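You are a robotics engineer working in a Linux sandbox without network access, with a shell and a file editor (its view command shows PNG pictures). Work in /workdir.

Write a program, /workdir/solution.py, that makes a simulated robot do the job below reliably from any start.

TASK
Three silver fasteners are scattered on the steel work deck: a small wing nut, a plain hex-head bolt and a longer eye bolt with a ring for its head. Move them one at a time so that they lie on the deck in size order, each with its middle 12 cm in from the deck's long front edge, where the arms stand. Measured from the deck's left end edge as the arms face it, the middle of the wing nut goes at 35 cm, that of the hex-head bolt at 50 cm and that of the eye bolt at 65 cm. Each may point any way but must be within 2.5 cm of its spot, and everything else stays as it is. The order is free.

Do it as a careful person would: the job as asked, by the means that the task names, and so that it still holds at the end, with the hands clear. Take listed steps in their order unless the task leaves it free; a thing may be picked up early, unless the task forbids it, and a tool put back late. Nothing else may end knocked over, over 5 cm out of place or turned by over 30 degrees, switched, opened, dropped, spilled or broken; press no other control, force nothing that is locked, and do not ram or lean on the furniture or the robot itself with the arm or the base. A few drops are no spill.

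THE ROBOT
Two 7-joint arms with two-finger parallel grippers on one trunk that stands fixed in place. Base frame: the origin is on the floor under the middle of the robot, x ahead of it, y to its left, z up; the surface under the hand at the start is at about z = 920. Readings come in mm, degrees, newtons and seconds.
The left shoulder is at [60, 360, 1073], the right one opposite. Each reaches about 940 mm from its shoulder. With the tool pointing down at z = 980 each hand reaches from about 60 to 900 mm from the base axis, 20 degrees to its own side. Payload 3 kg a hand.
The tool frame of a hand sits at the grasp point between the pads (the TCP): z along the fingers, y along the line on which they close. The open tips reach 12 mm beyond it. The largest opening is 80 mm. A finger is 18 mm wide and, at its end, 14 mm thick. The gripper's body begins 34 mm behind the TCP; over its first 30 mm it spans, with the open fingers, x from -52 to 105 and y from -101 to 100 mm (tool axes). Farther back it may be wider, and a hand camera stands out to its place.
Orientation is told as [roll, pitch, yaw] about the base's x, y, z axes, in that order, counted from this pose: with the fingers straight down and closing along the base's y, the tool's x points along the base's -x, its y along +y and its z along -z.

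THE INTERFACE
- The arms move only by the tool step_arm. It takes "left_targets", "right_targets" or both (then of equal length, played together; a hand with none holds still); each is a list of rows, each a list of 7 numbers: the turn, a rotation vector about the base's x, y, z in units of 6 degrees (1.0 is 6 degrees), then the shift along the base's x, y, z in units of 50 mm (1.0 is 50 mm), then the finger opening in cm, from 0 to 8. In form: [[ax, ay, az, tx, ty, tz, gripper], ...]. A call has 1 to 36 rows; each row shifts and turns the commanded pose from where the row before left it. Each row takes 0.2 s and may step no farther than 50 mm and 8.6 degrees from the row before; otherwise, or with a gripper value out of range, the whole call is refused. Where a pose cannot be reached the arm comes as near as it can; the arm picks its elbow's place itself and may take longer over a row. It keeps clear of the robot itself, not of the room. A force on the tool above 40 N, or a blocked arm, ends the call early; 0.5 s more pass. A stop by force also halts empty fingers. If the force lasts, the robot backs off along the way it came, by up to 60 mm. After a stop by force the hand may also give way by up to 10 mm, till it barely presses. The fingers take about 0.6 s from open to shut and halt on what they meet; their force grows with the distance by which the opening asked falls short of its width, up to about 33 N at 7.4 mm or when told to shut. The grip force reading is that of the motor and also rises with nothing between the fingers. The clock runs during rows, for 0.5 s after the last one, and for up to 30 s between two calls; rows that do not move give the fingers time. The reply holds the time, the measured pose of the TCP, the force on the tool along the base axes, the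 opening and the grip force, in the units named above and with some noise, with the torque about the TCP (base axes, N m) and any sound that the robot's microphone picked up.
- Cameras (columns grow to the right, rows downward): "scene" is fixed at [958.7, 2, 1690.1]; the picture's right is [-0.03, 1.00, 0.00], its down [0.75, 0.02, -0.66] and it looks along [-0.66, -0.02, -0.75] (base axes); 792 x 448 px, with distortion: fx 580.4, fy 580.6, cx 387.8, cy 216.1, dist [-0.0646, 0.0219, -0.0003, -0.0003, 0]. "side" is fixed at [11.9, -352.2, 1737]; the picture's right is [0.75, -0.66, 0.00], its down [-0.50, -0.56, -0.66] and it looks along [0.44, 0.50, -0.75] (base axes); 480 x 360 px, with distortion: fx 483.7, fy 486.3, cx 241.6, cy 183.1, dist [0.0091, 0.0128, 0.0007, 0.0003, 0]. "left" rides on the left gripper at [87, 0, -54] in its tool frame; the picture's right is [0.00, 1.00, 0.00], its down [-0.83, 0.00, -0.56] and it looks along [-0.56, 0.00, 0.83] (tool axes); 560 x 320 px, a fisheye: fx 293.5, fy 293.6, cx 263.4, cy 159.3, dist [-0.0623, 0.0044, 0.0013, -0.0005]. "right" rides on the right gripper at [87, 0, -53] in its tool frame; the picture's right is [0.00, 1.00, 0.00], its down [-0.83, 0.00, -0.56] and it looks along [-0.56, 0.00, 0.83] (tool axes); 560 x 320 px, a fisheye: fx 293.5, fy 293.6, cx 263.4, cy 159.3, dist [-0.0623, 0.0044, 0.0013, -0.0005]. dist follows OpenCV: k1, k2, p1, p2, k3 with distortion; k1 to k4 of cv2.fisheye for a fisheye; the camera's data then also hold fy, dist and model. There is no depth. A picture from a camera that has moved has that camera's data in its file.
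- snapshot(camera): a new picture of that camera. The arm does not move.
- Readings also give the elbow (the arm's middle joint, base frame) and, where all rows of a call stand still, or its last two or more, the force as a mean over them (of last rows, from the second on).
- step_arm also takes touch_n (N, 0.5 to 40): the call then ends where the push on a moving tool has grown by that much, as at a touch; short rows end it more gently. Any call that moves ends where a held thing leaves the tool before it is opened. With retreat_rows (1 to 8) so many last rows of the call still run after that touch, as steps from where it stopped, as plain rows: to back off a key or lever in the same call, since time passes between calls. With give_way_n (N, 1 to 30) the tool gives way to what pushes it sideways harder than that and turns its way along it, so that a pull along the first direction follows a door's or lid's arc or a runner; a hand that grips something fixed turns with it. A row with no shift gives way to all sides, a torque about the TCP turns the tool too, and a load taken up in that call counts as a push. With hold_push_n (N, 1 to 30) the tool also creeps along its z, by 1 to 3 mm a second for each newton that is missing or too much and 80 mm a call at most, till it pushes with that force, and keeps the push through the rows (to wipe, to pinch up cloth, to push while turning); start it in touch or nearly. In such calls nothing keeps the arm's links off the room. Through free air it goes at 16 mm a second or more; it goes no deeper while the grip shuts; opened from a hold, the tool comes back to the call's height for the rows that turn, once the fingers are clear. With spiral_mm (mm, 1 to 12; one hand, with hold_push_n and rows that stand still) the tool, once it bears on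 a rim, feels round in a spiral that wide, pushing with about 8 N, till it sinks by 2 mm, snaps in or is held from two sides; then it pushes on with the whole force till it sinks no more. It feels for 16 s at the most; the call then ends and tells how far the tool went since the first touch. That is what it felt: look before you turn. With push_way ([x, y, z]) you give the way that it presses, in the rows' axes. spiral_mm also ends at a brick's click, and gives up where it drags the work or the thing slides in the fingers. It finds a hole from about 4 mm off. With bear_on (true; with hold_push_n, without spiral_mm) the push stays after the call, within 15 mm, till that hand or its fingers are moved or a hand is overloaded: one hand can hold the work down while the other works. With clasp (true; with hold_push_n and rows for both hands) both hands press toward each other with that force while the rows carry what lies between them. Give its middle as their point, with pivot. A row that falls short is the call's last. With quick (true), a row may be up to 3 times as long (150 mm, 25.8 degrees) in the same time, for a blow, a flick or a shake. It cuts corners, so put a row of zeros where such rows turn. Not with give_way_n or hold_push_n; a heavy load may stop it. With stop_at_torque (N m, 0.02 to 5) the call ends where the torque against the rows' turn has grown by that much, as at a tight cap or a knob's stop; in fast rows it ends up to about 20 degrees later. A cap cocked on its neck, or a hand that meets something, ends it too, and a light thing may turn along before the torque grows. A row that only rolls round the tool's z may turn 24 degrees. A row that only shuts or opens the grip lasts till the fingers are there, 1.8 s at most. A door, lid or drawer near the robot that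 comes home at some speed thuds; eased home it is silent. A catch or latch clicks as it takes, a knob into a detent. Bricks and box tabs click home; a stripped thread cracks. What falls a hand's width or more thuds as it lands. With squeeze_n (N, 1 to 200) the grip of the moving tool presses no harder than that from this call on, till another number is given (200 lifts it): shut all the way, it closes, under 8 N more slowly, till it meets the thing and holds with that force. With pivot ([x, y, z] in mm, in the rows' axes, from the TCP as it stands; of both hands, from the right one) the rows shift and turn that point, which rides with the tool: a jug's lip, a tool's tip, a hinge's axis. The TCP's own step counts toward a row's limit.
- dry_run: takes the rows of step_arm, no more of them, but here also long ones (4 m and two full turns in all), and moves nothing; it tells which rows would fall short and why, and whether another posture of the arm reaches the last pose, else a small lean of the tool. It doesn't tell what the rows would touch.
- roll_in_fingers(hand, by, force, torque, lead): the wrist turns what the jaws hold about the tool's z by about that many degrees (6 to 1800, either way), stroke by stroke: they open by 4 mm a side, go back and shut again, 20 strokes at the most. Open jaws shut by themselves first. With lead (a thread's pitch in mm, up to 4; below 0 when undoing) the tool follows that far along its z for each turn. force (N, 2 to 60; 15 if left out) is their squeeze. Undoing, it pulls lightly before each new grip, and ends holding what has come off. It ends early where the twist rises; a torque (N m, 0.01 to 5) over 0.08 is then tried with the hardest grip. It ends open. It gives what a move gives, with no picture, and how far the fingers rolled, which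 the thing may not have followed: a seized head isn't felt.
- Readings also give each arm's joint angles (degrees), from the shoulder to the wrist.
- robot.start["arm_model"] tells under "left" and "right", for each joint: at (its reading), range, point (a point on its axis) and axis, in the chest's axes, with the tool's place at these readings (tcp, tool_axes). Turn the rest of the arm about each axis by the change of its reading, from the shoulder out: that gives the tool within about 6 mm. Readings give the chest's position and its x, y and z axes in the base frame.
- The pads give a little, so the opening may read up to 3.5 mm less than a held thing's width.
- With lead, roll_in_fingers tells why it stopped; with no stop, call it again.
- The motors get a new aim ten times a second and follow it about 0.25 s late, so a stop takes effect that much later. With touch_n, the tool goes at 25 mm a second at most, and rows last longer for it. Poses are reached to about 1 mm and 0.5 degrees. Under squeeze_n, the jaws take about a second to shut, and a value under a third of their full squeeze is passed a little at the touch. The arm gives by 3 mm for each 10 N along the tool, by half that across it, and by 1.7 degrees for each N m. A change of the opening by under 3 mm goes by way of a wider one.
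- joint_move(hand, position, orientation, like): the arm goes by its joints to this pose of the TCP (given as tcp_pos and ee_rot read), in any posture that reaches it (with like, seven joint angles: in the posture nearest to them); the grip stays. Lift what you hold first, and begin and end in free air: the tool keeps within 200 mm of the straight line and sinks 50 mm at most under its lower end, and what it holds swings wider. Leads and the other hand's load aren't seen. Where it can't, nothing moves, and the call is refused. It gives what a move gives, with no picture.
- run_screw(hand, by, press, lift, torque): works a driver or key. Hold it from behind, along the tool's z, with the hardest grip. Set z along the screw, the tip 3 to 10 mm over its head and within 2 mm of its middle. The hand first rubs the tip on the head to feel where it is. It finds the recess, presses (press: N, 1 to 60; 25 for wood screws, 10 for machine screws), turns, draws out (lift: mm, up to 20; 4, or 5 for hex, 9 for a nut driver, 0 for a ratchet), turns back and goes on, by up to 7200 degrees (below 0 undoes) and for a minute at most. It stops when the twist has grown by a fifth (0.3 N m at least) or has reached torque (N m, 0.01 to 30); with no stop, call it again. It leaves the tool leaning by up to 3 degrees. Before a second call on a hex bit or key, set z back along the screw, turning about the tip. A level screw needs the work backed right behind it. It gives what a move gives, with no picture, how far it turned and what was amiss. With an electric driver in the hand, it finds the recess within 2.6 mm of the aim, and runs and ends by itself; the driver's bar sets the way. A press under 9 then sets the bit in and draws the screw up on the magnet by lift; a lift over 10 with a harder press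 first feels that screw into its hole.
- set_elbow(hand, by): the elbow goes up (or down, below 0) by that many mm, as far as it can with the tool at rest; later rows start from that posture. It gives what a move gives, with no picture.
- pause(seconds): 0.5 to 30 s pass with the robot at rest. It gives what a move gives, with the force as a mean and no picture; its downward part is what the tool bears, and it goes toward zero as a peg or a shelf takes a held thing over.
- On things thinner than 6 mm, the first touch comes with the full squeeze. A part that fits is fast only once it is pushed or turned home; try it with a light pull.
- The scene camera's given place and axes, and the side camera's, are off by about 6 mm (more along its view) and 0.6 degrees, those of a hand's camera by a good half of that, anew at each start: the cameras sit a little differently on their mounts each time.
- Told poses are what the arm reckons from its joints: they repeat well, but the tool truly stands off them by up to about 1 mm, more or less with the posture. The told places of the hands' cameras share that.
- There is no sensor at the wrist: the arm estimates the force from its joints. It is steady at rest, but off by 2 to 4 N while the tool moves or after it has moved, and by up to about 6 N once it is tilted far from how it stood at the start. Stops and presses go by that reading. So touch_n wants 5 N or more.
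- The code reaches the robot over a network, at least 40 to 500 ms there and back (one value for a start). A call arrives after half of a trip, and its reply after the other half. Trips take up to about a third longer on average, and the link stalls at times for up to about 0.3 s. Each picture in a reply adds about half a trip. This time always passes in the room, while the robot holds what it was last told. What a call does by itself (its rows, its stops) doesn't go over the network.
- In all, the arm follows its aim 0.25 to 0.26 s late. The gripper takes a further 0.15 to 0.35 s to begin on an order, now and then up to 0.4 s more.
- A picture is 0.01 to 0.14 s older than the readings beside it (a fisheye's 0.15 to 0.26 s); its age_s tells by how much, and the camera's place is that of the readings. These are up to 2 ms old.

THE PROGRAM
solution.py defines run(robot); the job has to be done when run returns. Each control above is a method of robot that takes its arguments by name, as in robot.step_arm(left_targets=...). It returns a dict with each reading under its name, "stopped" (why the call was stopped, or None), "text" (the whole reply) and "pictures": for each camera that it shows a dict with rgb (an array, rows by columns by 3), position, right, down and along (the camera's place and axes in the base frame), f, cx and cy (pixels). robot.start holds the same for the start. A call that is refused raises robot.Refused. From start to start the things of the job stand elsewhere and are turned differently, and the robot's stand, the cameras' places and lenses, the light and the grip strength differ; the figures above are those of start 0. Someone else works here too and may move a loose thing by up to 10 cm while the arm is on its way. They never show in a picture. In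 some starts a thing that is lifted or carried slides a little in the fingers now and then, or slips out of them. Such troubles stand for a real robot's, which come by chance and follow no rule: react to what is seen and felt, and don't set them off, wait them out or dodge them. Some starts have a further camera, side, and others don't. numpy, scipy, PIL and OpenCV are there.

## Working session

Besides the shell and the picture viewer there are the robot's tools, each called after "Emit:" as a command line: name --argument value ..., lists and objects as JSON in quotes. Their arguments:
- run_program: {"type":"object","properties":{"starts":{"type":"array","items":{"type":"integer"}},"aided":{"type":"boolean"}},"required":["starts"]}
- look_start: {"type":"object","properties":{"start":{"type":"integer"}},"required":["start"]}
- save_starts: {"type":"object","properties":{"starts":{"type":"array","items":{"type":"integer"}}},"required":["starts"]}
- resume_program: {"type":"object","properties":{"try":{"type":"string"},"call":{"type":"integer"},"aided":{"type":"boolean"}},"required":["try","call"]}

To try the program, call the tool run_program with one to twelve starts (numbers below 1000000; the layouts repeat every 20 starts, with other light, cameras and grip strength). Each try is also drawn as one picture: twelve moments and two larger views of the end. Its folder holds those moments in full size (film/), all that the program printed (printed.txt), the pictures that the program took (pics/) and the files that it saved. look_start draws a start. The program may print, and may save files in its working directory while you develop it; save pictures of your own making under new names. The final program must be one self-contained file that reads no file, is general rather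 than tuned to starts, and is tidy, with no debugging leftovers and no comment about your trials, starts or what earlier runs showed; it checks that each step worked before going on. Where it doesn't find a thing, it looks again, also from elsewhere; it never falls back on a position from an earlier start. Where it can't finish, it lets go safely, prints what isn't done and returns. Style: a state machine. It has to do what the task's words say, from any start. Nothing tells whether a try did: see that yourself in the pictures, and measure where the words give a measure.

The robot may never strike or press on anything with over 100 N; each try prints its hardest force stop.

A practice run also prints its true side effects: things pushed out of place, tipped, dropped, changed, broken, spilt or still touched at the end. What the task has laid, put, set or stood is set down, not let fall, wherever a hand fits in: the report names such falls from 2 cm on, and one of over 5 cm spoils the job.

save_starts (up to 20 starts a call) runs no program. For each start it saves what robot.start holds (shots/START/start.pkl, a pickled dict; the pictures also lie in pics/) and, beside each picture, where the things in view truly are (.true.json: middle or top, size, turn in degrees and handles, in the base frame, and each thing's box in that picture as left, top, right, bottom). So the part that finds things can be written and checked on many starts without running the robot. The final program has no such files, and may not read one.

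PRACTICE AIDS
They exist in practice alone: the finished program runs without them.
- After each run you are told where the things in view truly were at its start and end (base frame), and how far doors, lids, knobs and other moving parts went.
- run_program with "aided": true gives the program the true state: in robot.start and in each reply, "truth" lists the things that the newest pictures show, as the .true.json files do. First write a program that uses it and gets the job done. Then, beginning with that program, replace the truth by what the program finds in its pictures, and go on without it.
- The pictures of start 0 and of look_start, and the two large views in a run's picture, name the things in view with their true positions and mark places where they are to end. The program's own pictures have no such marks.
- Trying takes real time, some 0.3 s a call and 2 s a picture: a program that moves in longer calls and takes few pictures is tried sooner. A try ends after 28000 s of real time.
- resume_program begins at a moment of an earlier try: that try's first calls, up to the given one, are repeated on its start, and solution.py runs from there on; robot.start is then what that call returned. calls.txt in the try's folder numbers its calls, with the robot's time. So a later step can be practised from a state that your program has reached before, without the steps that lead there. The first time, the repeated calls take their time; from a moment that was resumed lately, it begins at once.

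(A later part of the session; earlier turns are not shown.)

View /workdir/dev/sc0.png

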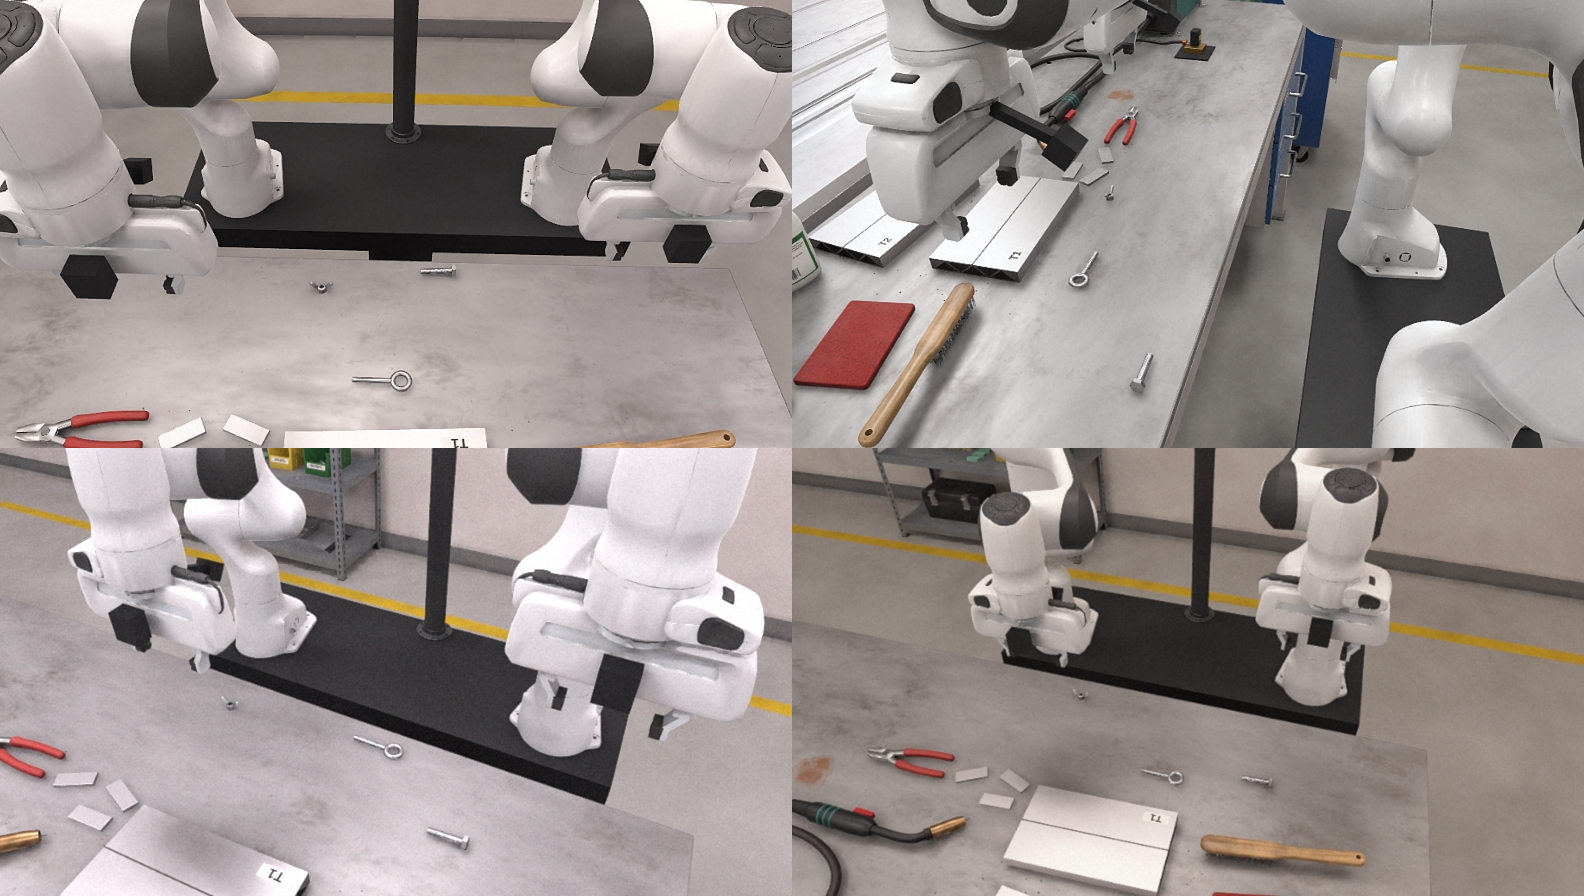

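View /workdir/dev/sc4.png

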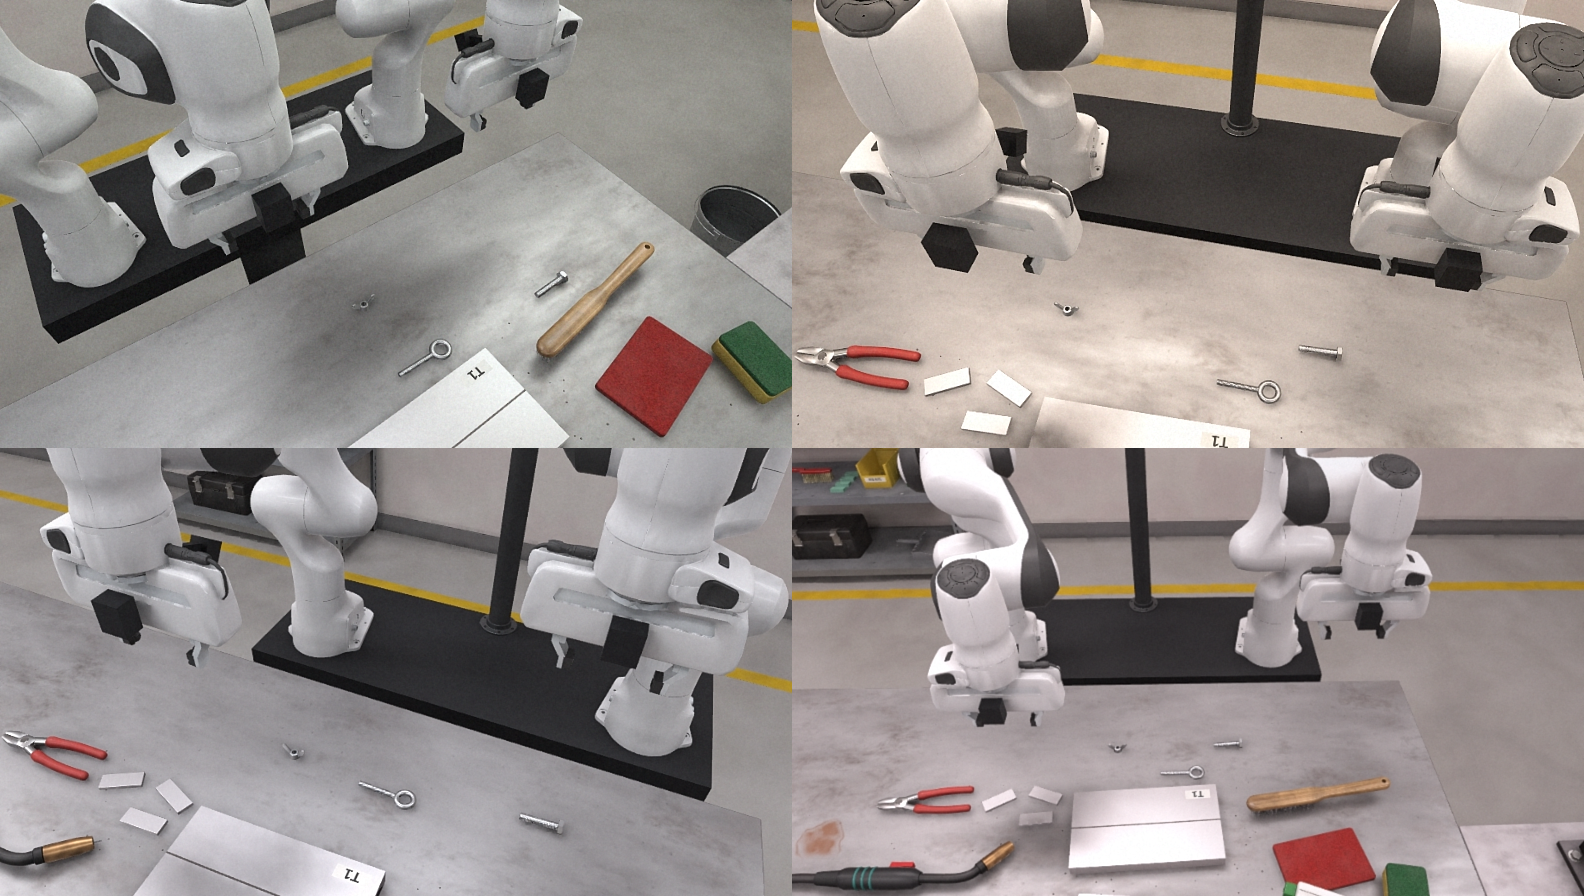

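View /workdir/dev/sc8.png

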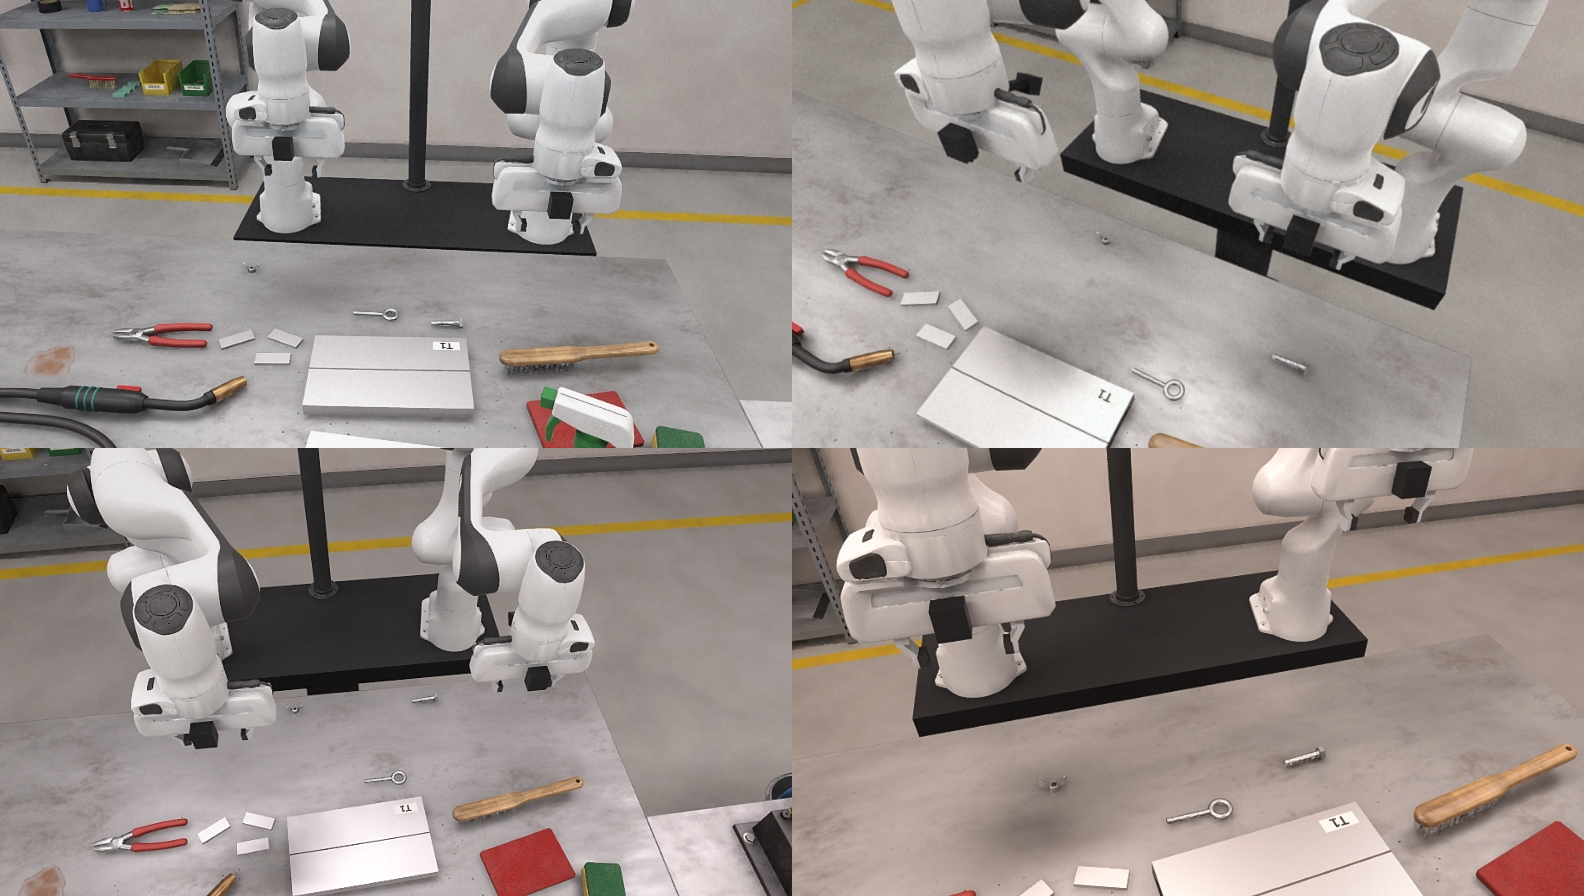

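View /workdir/dev/sc12.png

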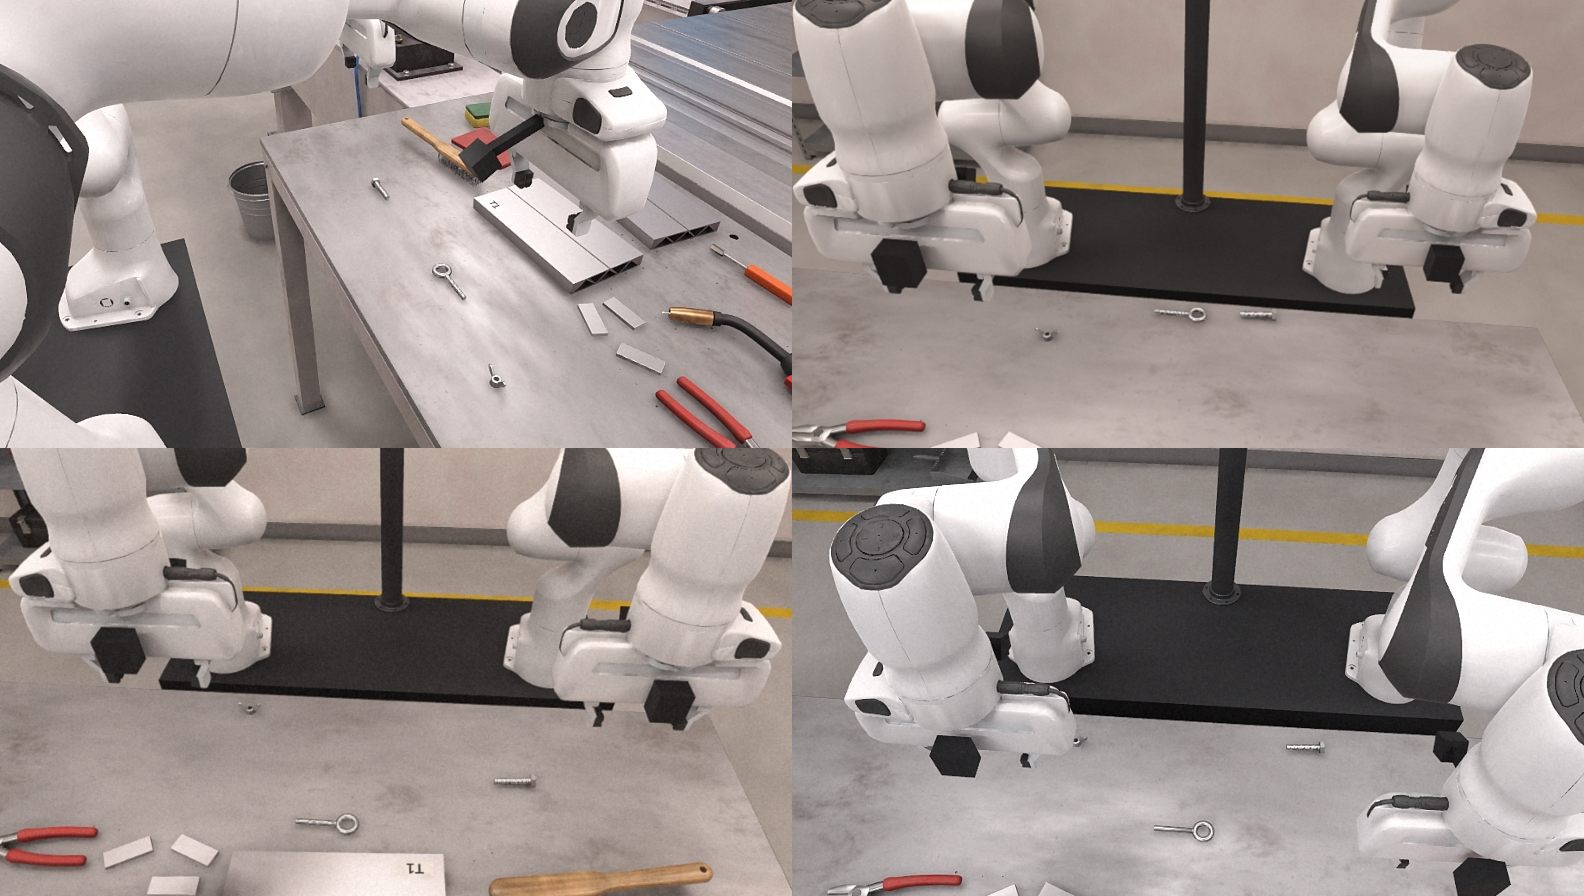

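View /workdir/dev/sc16.png

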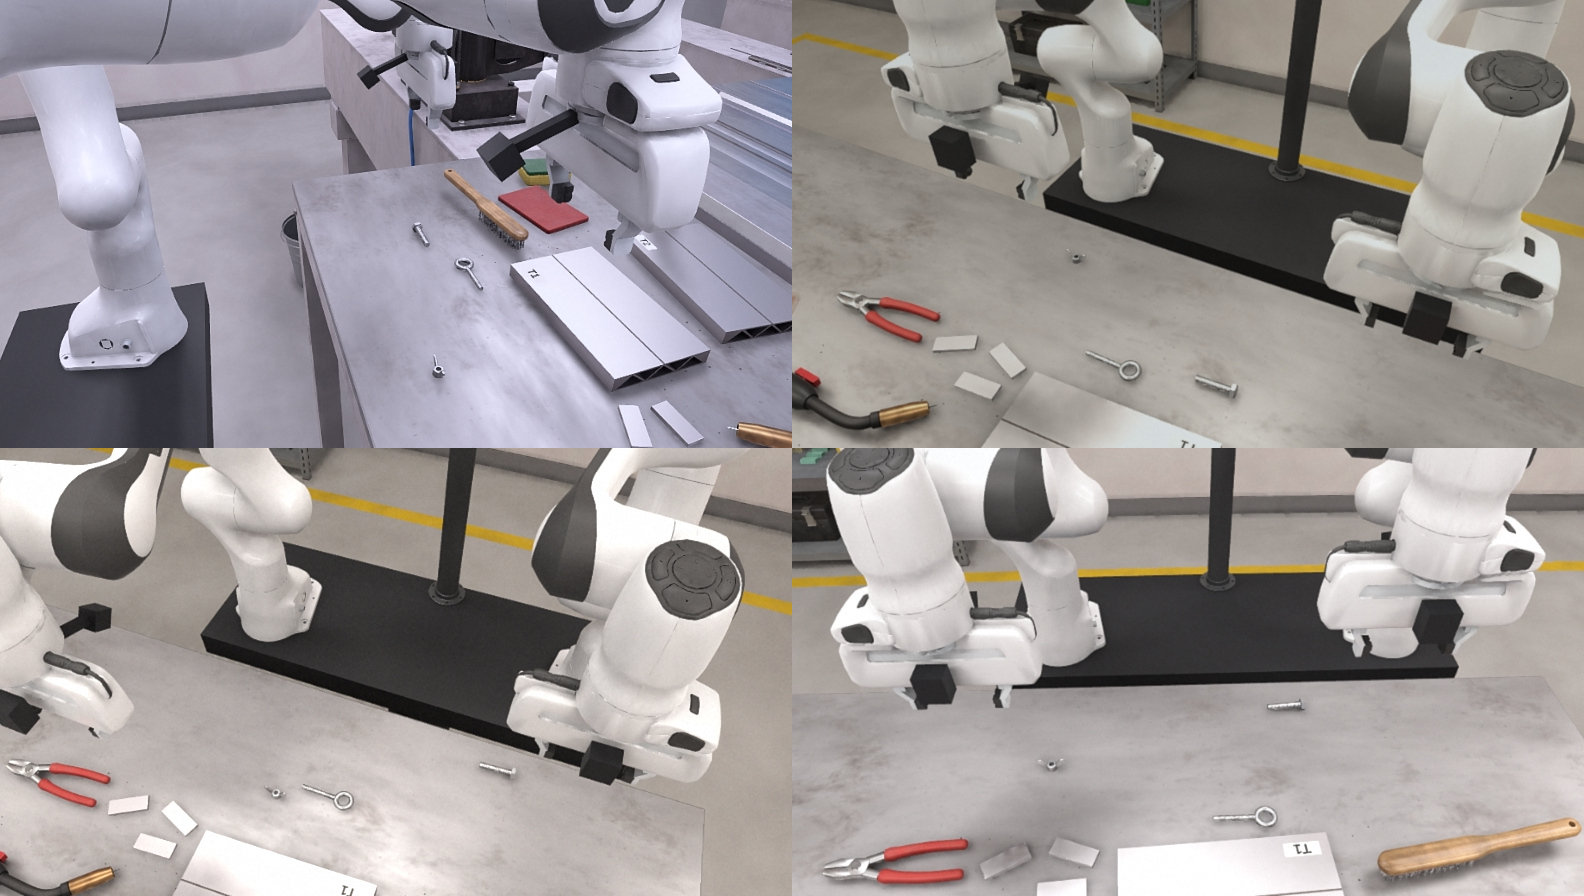

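```bash
cd /workdir; cat > dev/m2.py <<'E'
import pickle,json,cv2,numpy as np,glob
for i in range(20):
    t={}
    for f in glob.glob(f'shots/{i}/pics/*.true.json'):
        for o in json.load(open(f))['things']:
            t.setdefault(o['name'],[])
            k={a:b for a,b in o.items() if a!='box'}
            if k not in t[o['name']]: t[o['name']].append(k)
    d=t['steel deck'][0]
    fx=d['top'][0]-320; ly=d['top'][1]+700
    print(i,d['top'],d['size'],d['yaw'],'front',fx,'left',ly)
    print('     ',[(k,int(o['centre'][0]-fx),int(ly-o['centre'][1]),o.get('yaw')) for k,v in t.items() for o in v if 'centre' in o and (o['centre'][0]-fx<350)])
E
python3 dev/m2.py
```

```text
0 [720.0, -200.0, 920.0] [1400.0, 640.0] -90.0 front 400.0 left 500.0
      [('wing nut', 33, 623, -90.0), ('bolt', -5, 438, -90.0), ('eye bolt', 187, 521, -90.0), ('wire brush', 290, 200, -82.0), ('aluminium offcut', 275, 785, -60.0), ('aluminium offcut', 265, 700, -110.0), ('aluminium offcut', 315, 710, -85.0), ('pliers', 272, 922, -85.0), ('aluminium test panel', 340, 510, -87.0)]
1 [670.0, -200.0, 920.0] [1400.0, 640.0] -90.0 front 350.0 left 500.0
      [('wing nut', 210, 640, -90.0), ('bolt', 21, 269, -90.0), ('eye bolt', 171, 436, -90.0), ('aluminium offcut', 265, 700, -110.0), ('aluminium offcut', 275, 785, -60.0), ('aluminium offcut', 315, 710, -85.0), ('wire brush', 290, 200, -82.0), ('pliers', 272, 922, -85.0), ('aluminium test panel', 340, 510, -87.0)]
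2 [720.0, -150.0, 920.0] [1400.0, 640.0] -90.0 front 400.0 left 550.0
      [('wing nut', 40, 679, -90.0), ('bolt', 123, 253, -90.0), ('eye bolt', 12, 413, -90.0), ('aluminium offcut', 265, 700, -110.0), ('aluminium offcut', 315, 710, -85.0), ('aluminium offcut', 275, 785, -60.0), ('aluminium test panel', 340, 510, -87.0), ('wire brush', 290, 200, -82.0), ('pliers', 272, 922, -85.0)]
3 [720.0, -150.0, 920.0] [1400.0, 640.0] -90.0 front 400.0 left 550.0
      [('wing nut', 23, 667, -90.0), ('bolt', 140, 264, -90.0), ('eye bolt', 175, 439, -90.0), ('aluminium offcut', 265, 700, -110.0), ('aluminium offcut', 275, 785, -60.0), ('aluminium offcut', 315, 710, -85.0), ('aluminium test panel', 340, 510, -87.0), ('pliers', 272, 922, -85.0), ('wire brush', 290, 200, -82.0)]
4 [770.0, -250.0, 920.0] [1400.0, 640.0] -90.0 front 450.0 left 450.0
      [('wing nut', 101, 479, -90.0), ('bolt', 228, 229, -90.0), ('eye bolt', 220, 455, -90.0), ('wire brush', 290, 200, -82.0), ('aluminium offcut', 265, 700, -110.0), ('aluminium offcut', 315, 710, -85.0), ('aluminium offcut', 275, 785, -60.0), ('aluminium test panel', 340, 510, -87.0), ('pliers', 272, 922, -85.0)]
5 [670.0, -200.0, 920.0] [1400.0, 640.0] -90.0 front 350.0 left 500.0
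      [('wing nut', 137, 663, -90.0), ('bolt', 127, 306, -90.0), ('eye bolt', 198, 393, -90.0), ('wire brush', 290, 200, -82.0), ('aluminium offcut', 265, 700, -110.0), ('aluminium offcut', 315, 710, -85.0), ('aluminium offcut', 275, 785, -60.0), ('aluminium test panel', 340, 510, -87.0), ('pliers', 272, 922, -85.0)]
6 [720.0, -250.0, 920.0] [1400.0, 640.0] -90.0 front 400.0 left 450.0
      [('wing nut', 130, 588, -90.0), ('bolt', 101, 229, -90.0), ('eye bolt', 139, 435, -90.0), ('aluminium offcut', 265, 700, -110.0), ('aluminium offcut', 315, 710, -85.0), ('aluminium offcut', 275, 785, -60.0), ('aluminium test panel', 340, 510, -87.0), ('wire brush', 290, 200, -82.0), ('pliers', 272, 922, -85.0)]
7 [720.0, -150.0, 920.0] [1400.0, 640.0] -90.0 front 400.0 left 550.0
      [('wing nut', 157, 572, -90.0), ('bolt', 151, 352, -90.0), ('eye bolt', 218, 444, -90.0), ('aluminium offcut', 265, 700, -110.0), ('aluminium offcut', 275, 785, -60.0), ('aluminium offcut', 315, 710, -85.0), ('pliers', 272, 922, -85.0), ('aluminium test panel', 340, 510, -87.0), ('wire brush', 290, 200, -82.0)]
8 [770.0, -200.0, 920.0] [1400.0, 640.0] -90.0 front 450.0 left 500.0
      [('wing nut', 77, 813, -90.0), ('bolt', 207, 416, -90.0), ('eye bolt', 190, 546, -90.0), ('wire brush', 290, 200, -82.0), ('aluminium offcut', 265, 700, -110.0), ('aluminium offcut', 275, 785, -60.0), ('aluminium offcut', 315, 710, -85.0), ('pliers', 272, 922, -85.0), ('aluminium test panel', 340, 510, -87.0)]
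9 [770.0, -250.0, 920.0] [1400.0, 640.0] -90.0 front 450.0 left 450.0
      [('wing nut', 29, 576, -90.0), ('bolt', 107, 202, -90.0), ('eye bolt', 222, 366, -90.0), ('aluminium offcut', 265, 700, -110.0), ('aluminium offcut', 315, 710, -85.0), ('aluminium offcut', 275, 785, -60.0), ('wire brush', 290, 200, -82.0), ('aluminium test panel', 340, 510, -87.0), ('pliers', 272, 922, -85.0)]
10 [720.0, -150.0, 920.0] [1400.0, 640.0] -90.0 front 400.0 left 550.0
      [('wing nut', 11, 625, -90.0), ('bolt', 17, 338, -90.0), ('eye bolt', 203, 447, -90.0), ('wire brush', 290, 200, -82.0), ('aluminium offcut', 265, 700, -110.0), ('aluminium offcut', 315, 710, -85.0), ('aluminium offcut', 275, 785, -60.0), ('pliers', 272, 922, -85.0), ('aluminium test panel', 340, 510, -87.0)]
11 [770.0, -200.0, 920.0] [1400.0, 640.0] -90.0 front 450.0 left 500.0
      [('wing nut', 118, 737, -90.0), ('bolt', 161, 406, -90.0), ('eye bolt', 210, 568, -90.0), ('aluminium offcut', 275, 785, -60.0), ('aluminium offcut', 265, 700, -110.0), ('aluminium offcut', 315, 710, -85.0), ('pliers', 272, 922, -85.0), ('wire brush', 290, 200, -82.0), ('aluminium test panel', 340, 510, -87.0)]
12 [720.0, -200.0, 920.0] [1400.0, 640.0] -90.0 front 400.0 left 500.0
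      [('wing nut', 78, 734, -90.0), ('bolt', 125, 269, -90.0), ('eye bolt', 119, 544, -90.0), ('wire brush', 290, 200, -82.0), ('aluminium offcut', 265, 700, -110.0), ('aluminium offcut', 275, 785, -60.0), ('aluminium offcut', 315, 710, -85.0), ('pliers', 272, 922, -85.0), ('aluminium test panel', 340, 510, -87.0)]
13 [720.0, -150.0, 920.0] [1400.0, 640.0] -90.0 front 400.0 left 550.0
      [('wing nut', 75, 721, -90.0), ('bolt', -5, 400, -90.0), ('eye bolt', 4, 523, -90.0), ('wire brush', 290, 200, -82.0), ('aluminium offcut', 265, 700, -110.0), ('aluminium offcut', 275, 785, -60.0), ('aluminium offcut', 315, 710, -85.0), ('pliers', 272, 922, -85.0), ('aluminium test panel', 340, 510, -87.0)]
14 [720.0, -200.0, 920.0] [1400.0, 640.0] -90.0 front 400.0 left 500.0
      [('wing nut', 12, 691, -90.0), ('bolt', 128, 282, -90.0), ('eye bolt', 212, 536, -90.0), ('wire brush', 290, 200, -82.0), ('aluminium offcut', 265, 700, -110.0), ('aluminium offcut', 315, 710, -85.0), ('aluminium offcut', 275, 785, -60.0), ('aluminium test panel', 340, 510, -87.0), ('pliers', 272, 922, -85.0)]
15 [670.0, -200.0, 920.0] [1400.0, 640.0] -90.0 front 350.0 left 500.0
      [('wing nut', 25, 723, -90.0), ('bolt', 11, 369, -90.0), ('eye bolt', 157, 546, -90.0), ('wire brush', 290, 200, -82.0), ('aluminium offcut', 275, 785, -60.0), ('aluminium offcut', 265, 700, -110.0), ('aluminium offcut', 315, 710, -85.0), ('pliers', 272, 922, -85.0), ('aluminium test panel', 340, 510, -87.0)]
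16 [720.0, -200.0, 920.0] [1400.0, 640.0] -90.0 front 400.0 left 500.0
      [('wing nut', 78, 553, -90.0), ('bolt', 159, 241, -90.0), ('eye bolt', 199, 366, -90.0), ('wire brush', 290, 200, -82.0), ('aluminium offcut', 265, 700, -110.0), ('aluminium offcut', 315, 710, -85.0), ('aluminium offcut', 275, 785, -60.0), ('aluminium test panel', 340, 510, -87.0), ('pliers', 272, 922, -85.0)]
17 [720.0, -150.0, 920.0] [1400.0, 640.0] -90.0 front 400.0 left 550.0
      [('wing nut', 57, 724, -90.0), ('bolt', 178, 426, -90.0), ('eye bolt', 206, 566, -90.0), ('wire brush', 290, 200, -82.0), ('aluminium offcut', 265, 700, -110.0), ('aluminium offcut', 315, 710, -85.0), ('aluminium offcut', 275, 785, -60.0), ('aluminium test panel', 340, 510, -87.0), ('pliers', 272, 922, -85.0)]
18 [670.0, -200.0, 920.0] [1400.0, 640.0] -90.0 front 350.0 left 500.0
      [('wing nut', 177, 581, -90.0), ('bolt', 18, 272, -90.0), ('eye bolt', 151, 506, -90.0), ('aluminium offcut', 275, 785, -60.0), ('aluminium offcut', 315, 710, -85.0), ('aluminium offcut', 265, 700, -110.0), ('wire brush', 290, 200, -82.0), ('pliers', 272, 922, -85.0), ('aluminium test panel', 340, 510, -87.0)]
19 [720.0, -250.0, 920.0] [1400.0, 640.0] -90.0 front 400.0 left 450.0
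      [('wing nut', 130, 745, -90.0), ('bolt', 28, 396, -90.0), ('eye bolt', 222, 480, -90.0), ('aluminium offcut', 275, 785, -60.0), ('aluminium offcut', 265, 700, -110.0), ('aluminium offcut', 315, 710, -85.0), ('pliers', 272, 922, -85.0), ('wire brush', 290, 200, -82.0), ('aluminium test panel', 340, 510, -87.0)]
```

```bash
cd /workdir; cat > solution.py <<'E'
import numpy as np, pickle, time
from scipy.spatial.transform import Rotation as Rot
R0=np.diag([-1.,1,-1])
def rot(r,p,y): return Rot.from_euler('xyz',[r,p,y],degrees=True).as_matrix()@R0
class A:
    def __init__(s,robot):
        s.r=robot; s.st=robot.start; s.truth={}; s.upd(robot.start); s.n=0; s.g={'left':8,'right':8}
    def upd(s,rep):
        if 'left_tcp_pos' in rep: s.st=rep
        t=rep.get('truth') or []
        if isinstance(t,dict): t=t.get('things',[])
        for o in t: s.truth[o['name']]=o
    def pose(s,h): return np.array(s.st[h+'_tcp_pos']),rot(*s.st[h+'_ee_rot'])
    def rows(s,h,p,R,n=None,step=40):
        p0,Ra=s.pose(h); d=np.array(p)-p0; rv=np.degrees(Rot.from_matrix(R@Ra.T).as_rotvec())
        k=max(1,int(np.ceil(np.linalg.norm(d)/step)),int(np.ceil(np.linalg.norm(rv)/8)))
        if n is None: return k
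        return [list(rv/n/6)+list(d/n/50)+[s.g[h]]]*n
    def move(s,goals,step=40,**kw):
        n=max(s.rows(h,*g,step=step) for h,g in goals.items())
        rep=s.r.step_arm(**{h+'_targets':s.rows(h,*g,n=n) for h,g in goals.items()},**kw)
        s.upd(rep)
        for h,g in goals.items():
            print(h,'t',rep['t'],'goal',np.round(g[0],1),'err',np.round(s.pose(h)[0]-g[0],1),rep[h+'_ee_rot'],'F',rep[h+'_ft_force'],'w',rep[h+'_gripper_width'],rep[h+'_grip_force'],rep[h+'_joint angles'],rep['stopped'],list(rep.get('pictures',{})))
        return rep
    def snap(s,c):
        rep=s.r.snapshot(camera=c); s.upd(rep)
        return rep
def run(robot):
    a=A(robot)
    print(robot.start.keys(), type(robot.start.get('truth')))
    rep=a.move({'left':([380,330,1200],rot(0,20,0)),'right':([380,-150,1200],rot(0,20,0))})
    print(rep['text'])
    rep=a.snap('left'); print(rep['text'],rep.keys()); a.snap('right'); a.snap('scene')
    a.move({'left':([380,480,1200],rot(0,0,0))}); a.snap('left')
    o=a.truth['wing nut']; c=np.array(o['centre'])
    a.move({'right':([c[0],c[1],1030],rot(0,0,0))}); a.snap('right')
    a.move({'right':([c[0],c[1],1030],rot(0,0,90))}); a.snap('right')
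    a.g['right']=3.4
    a.move({'right':([c[0],c[1],970],rot(0,0,90))}); a.snap('right')
    rep=a.move({'right':([c[0],c[1],925],rot(0,0,90))},step=5,touch_n=6); print(rep['text']); a.snap('right')
    p=a.pose('right')[0]
    a.move({'right':([c[0],c[1],p[2]+2],rot(0,0,90))})
    a.g['right']=0
    rep=a.move({'right':([c[0],c[1],p[2]+2],rot(0,0,90))}); print(rep['text']); a.snap('right')
    a.move({'right':([c[0],c[1],p[2]+40],rot(0,0,90))}); a.snap('right')
    d=robot.dry_run(right_targets=[[0,0,0,2,8,0,0]]); print(d)
    d=robot.dry_run(right_targets=[[0,0,0,1,5,0,0]]); print(d)
    a.move({'right':([480,200,p[2]+40],rot(0,0,90))}); a.snap('right')
    rep=a.move({'right':([480,200,p[2]+2],rot(0,0,90))},step=10,touch_n=6)
    a.g['right']=3.4
    a.move({'right':([480,200,p[2]+2],rot(0,0,90))})
    a.move({'right':([480,200,1030],rot(0,0,90))}); a.snap('right')
    a.move({'right':([450,-300,1150],rot(0,0,0))})
    for name,g in (('bolt',[480,50]),('eye bolt',[480,-100])):
        c=np.array(a.truth[name]['centre']); h='left'; R=rot(0,0,-90)
        if name=='eye bolt': c[1]-=4
        a.g[h]=8
        a.move({h:([c[0],c[1],1030],R)}); a.snap(h)
        a.g[h]=3.4
        a.move({h:([c[0],c[1],970],R)}); a.snap(h)
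        a.move({h:([c[0],c[1],925],R)},step=5,touch_n=6)
        p=a.pose(h)[0]
        a.move({h:([c[0],c[1],p[2]+1.5],R)})
        a.g[h]=0
        a.move({h:([c[0],c[1],p[2]+1.5],R)})
        a.move({h:([c[0],c[1],p[2]+40],R)}); a.snap(h)
        a.move({h:([*g,p[2]+40],R)})
        a.move({h:([*g,p[2]+1.5],R)},step=10,touch_n=6)
        a.g[h]=3.4
        a.move({h:([*g,p[2]+1.5],R)})
        a.move({h:([*g,1030],R)}); a.snap(h)
E
```

```text
(no output)
```

Emit:
run_program --starts '[0]' --aided true

```text
start 0: the program ran to its end; ended at 72 s after 56 calls; force stops 2, the hardest at 40 N; side effects: none; picture: runs/002_start0/film.png
truly, at the start (base frame, mm): wing nut middle [433.0, -123.0, 930.0], turned -90.0 degrees; steel deck top [720.0, -200.0, 920.0], turned -90.0 degrees; bolt middle [395.0, 62.0, 929.0], turned -90.0 degrees; eye bolt middle [587.0, -21.0, 924.0], turned -90.0 degrees; wire brush middle [690.0, 300.0, 940.0], turned -82.0 degrees; aluminium offcut middle [675.0, -285.0, 923.0], turned -60.0 degrees; aluminium offcut middle [665.0, -200.0, 923.0], turned -110.0 degrees; aluminium offcut middle [715.0, -210.0, 923.0], turned -85.0 degrees; pliers middle [672.0, -422.0, 928.0], turned -85.0 degrees; gas nozzle middle [791.0, -261.0, 932.0], turned -132.0 degrees; torch trigger middle [813.0, -419.0, 935.0], slid to -0.0 (shut 0.0, open 5.0); scouring pad middle [810.0, 290.0, 925.0], turned -78.0 degrees; welding torch middle [804.0, -396.0, 933.0], turned -132.0 degrees; aluminium test panel middle [740.0, -10.0, 931.0], turned -87.0 degrees; sponge middle [880.0, 410.0, 936.0]; nozzle reamer middle [964.0, -234.0, 929.0], turned -86.0 degrees
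truly, at the end (base frame, mm): wing nut middle [479.0, 200.0, 930.0], turned -90.0 degrees; steel deck top [720.0, -200.0, 920.0], turned -90.0 degrees; bolt middle [479.0, 50.0, 929.0], turned -92.0 degrees; eye bolt middle [581.0, -34.0, 924.0], turned -101.0 degrees; aluminium offcut middle [665.0, -200.0, 923.0], turned -110.0 degrees; aluminium offcut middle [715.0, -210.0, 923.0], turned -85.0 degrees; aluminium offcut middle [675.0, -285.0, 923.0], turned -60.0 degrees; aluminium test panel middle [740.0, -10.0, 931.0], turned -87.0 degrees; pliers middle [672.0, -422.0, 928.0], turned -85.0 degrees; gas nozzle middle [791.0, -261.0, 932.0], turned -132.0 degrees; wire brush middle [690.0, 300.0, 940.0], turned -82.0 degrees; torch trigger middle [813.0, -419.0, 935.0], slid to -0.0 (shut 0.0, open 5.0)
truly, parts that move: torch trigger slides from 0 (shut) to 5 (open) mm: -0 at the start, -0 to -0 on the way, -0 at the end
.0, 144.6, 2.0, 44.2, -49.7] None []
left t 45.4 goal [480.   50.  972.3] err [0.8 0.1 0.3] [0.2, 0.1, -89.9] F [0.0, 0.7, 0.1] w 8.8 32.7 [29.7, 3.1, 6.7, 130.5, -0.7, 46.4, -53.0] None []
left t 47.7 goal [480.   50.  933.8] err [-0.5  0.1  0.2] [0.2, 0.1, -89.9] F [-0.4, 0.6, 0.4] w 8.8 33.1 [29.7, 6.8, 6.8, 132.3, -1.6, 40.8, -52.3] None []
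left t 49.1 goal [480.   50.  933.8] err [-0.3  0.1  0.1] [-0.3, 0.1, -90.4] F [-0.6, 0.8, 0.4] w 33.7 0.0 [29.5, 7.0, 6.9, 132.0, -1.1, 41.4, -53.3] None []
left t 50.5 goal [ 480   50 1030] err [ 0.   0.6 -0.8] [0.0, -0.3, -89.9] F [-1.6, 1.3, -0.5] w 33.7 0.1 [29.0, -1.9, 7.3, 127.3, 0.6, 54.4, -54.0] None []
left t 52.9 goal [ 587.  -25. 1030.] err [ 0.3 -0.7  0.4] [0.2, -0.1, -89.9] F [0.4, 0.0, -0.7] w 79.6 0.1 [29.6, 20.2, 7.5, 97.5, -3.0, 62.3, -51.9] None []
left t 54.9 goal [587. -25. 970.] err [0.3 0.1 0.4] [0.0, 0.1, -89.9] F [-0.6, 0.6, -0.2] w 34.0 0.2 [29.5, 23.9, 7.4, 101.1, -3.8, 55.3, -51.4] None []
left t 58.1 goal [587. -25. 925.] err [0.1 0.  7.4] [0.0, 0.1, -89.9] F [0.4, 0.3, 0.1] w 34.0 0.1 [29.5, 26.8, 7.4, 102.6, -4.4, 50.9, -51.0] stopped in row 10 (left hand): the force on the tool changed by as much as was asked; the commanded pose now lies on the row's line, as far along as the tool got []
left t 59.1 goal [587.  -25.  933.9] err [-0.2  0.3 -0.1] [0.0, 0.1, -90.4] F [0.7, -0.4, -0.1] w 34.0 0.0 [29.4, 26.7, 7.5, 102.6, -4.4, 51.1, -51.5] None []
left t 60.5 goal [587.  -25.  933.9] err [0.  0.4 0.1] [0.0, -0.4, -89.9] F [0.1, -0.7, 0.0] w 6.5 33.6 [29.3, 26.6, 7.6, 102.9, -4.0, 50.6, -51.4] None []
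left t 61.4 goal [587.  -25.  972.4] err [ 0.3 -0.7 -0.6] [-0.1, 0.2, -89.9] F [0.1, 0.9, -1.7] w 0.0 25.6 [29.2, 23.9, 7.9, 100.9, -4.0, 55.7, -51.2] None []
left t 62.8 goal [ 480.  -100.   972.4] err [106.3  73.6  -0.6] [-0.1, 0.1, -90.0] F [-0.5, 0.9, -0.7] w 0.0 25.8 [29.1, 23.9, 8.0, 100.9, -4.0, 55.6, -51.2] stopped in row 1 (left hand): the held thing left the tool; the commanded pose is now the measured one []
left t 69.0 goal [ 480.  -100.   933.9] err [ 1.  -0.2  0.1] [0.0, 0.1, -89.9] F [0.5, -0.3, -0.6] w 0.0 25.2 [36.9, 22.3, 11.5, 109.8, -5.9, 48.5, -38.5] None []
left t 70.4 goal [ 480.  -100.   933.9] err [-0.1 -0.1 -0.1] [0.0, 0.1, -89.9] F [0.4, -0.2, -0.1] w 34.0 0.1 [36.9, 22.2, 11.5, 109.9, -5.9, 48.5, -38.4] None []
left t 71.8 goal [ 480 -100 1030] err [-0.2  0.2  0.5] [0.1, 0.0, -90.0] F [0.6, 0.1, -1.1] w 34.0 0.0 [35.9, 15.1, 12.8, 105.2, -3.9, 60.0, -39.8] None []
```

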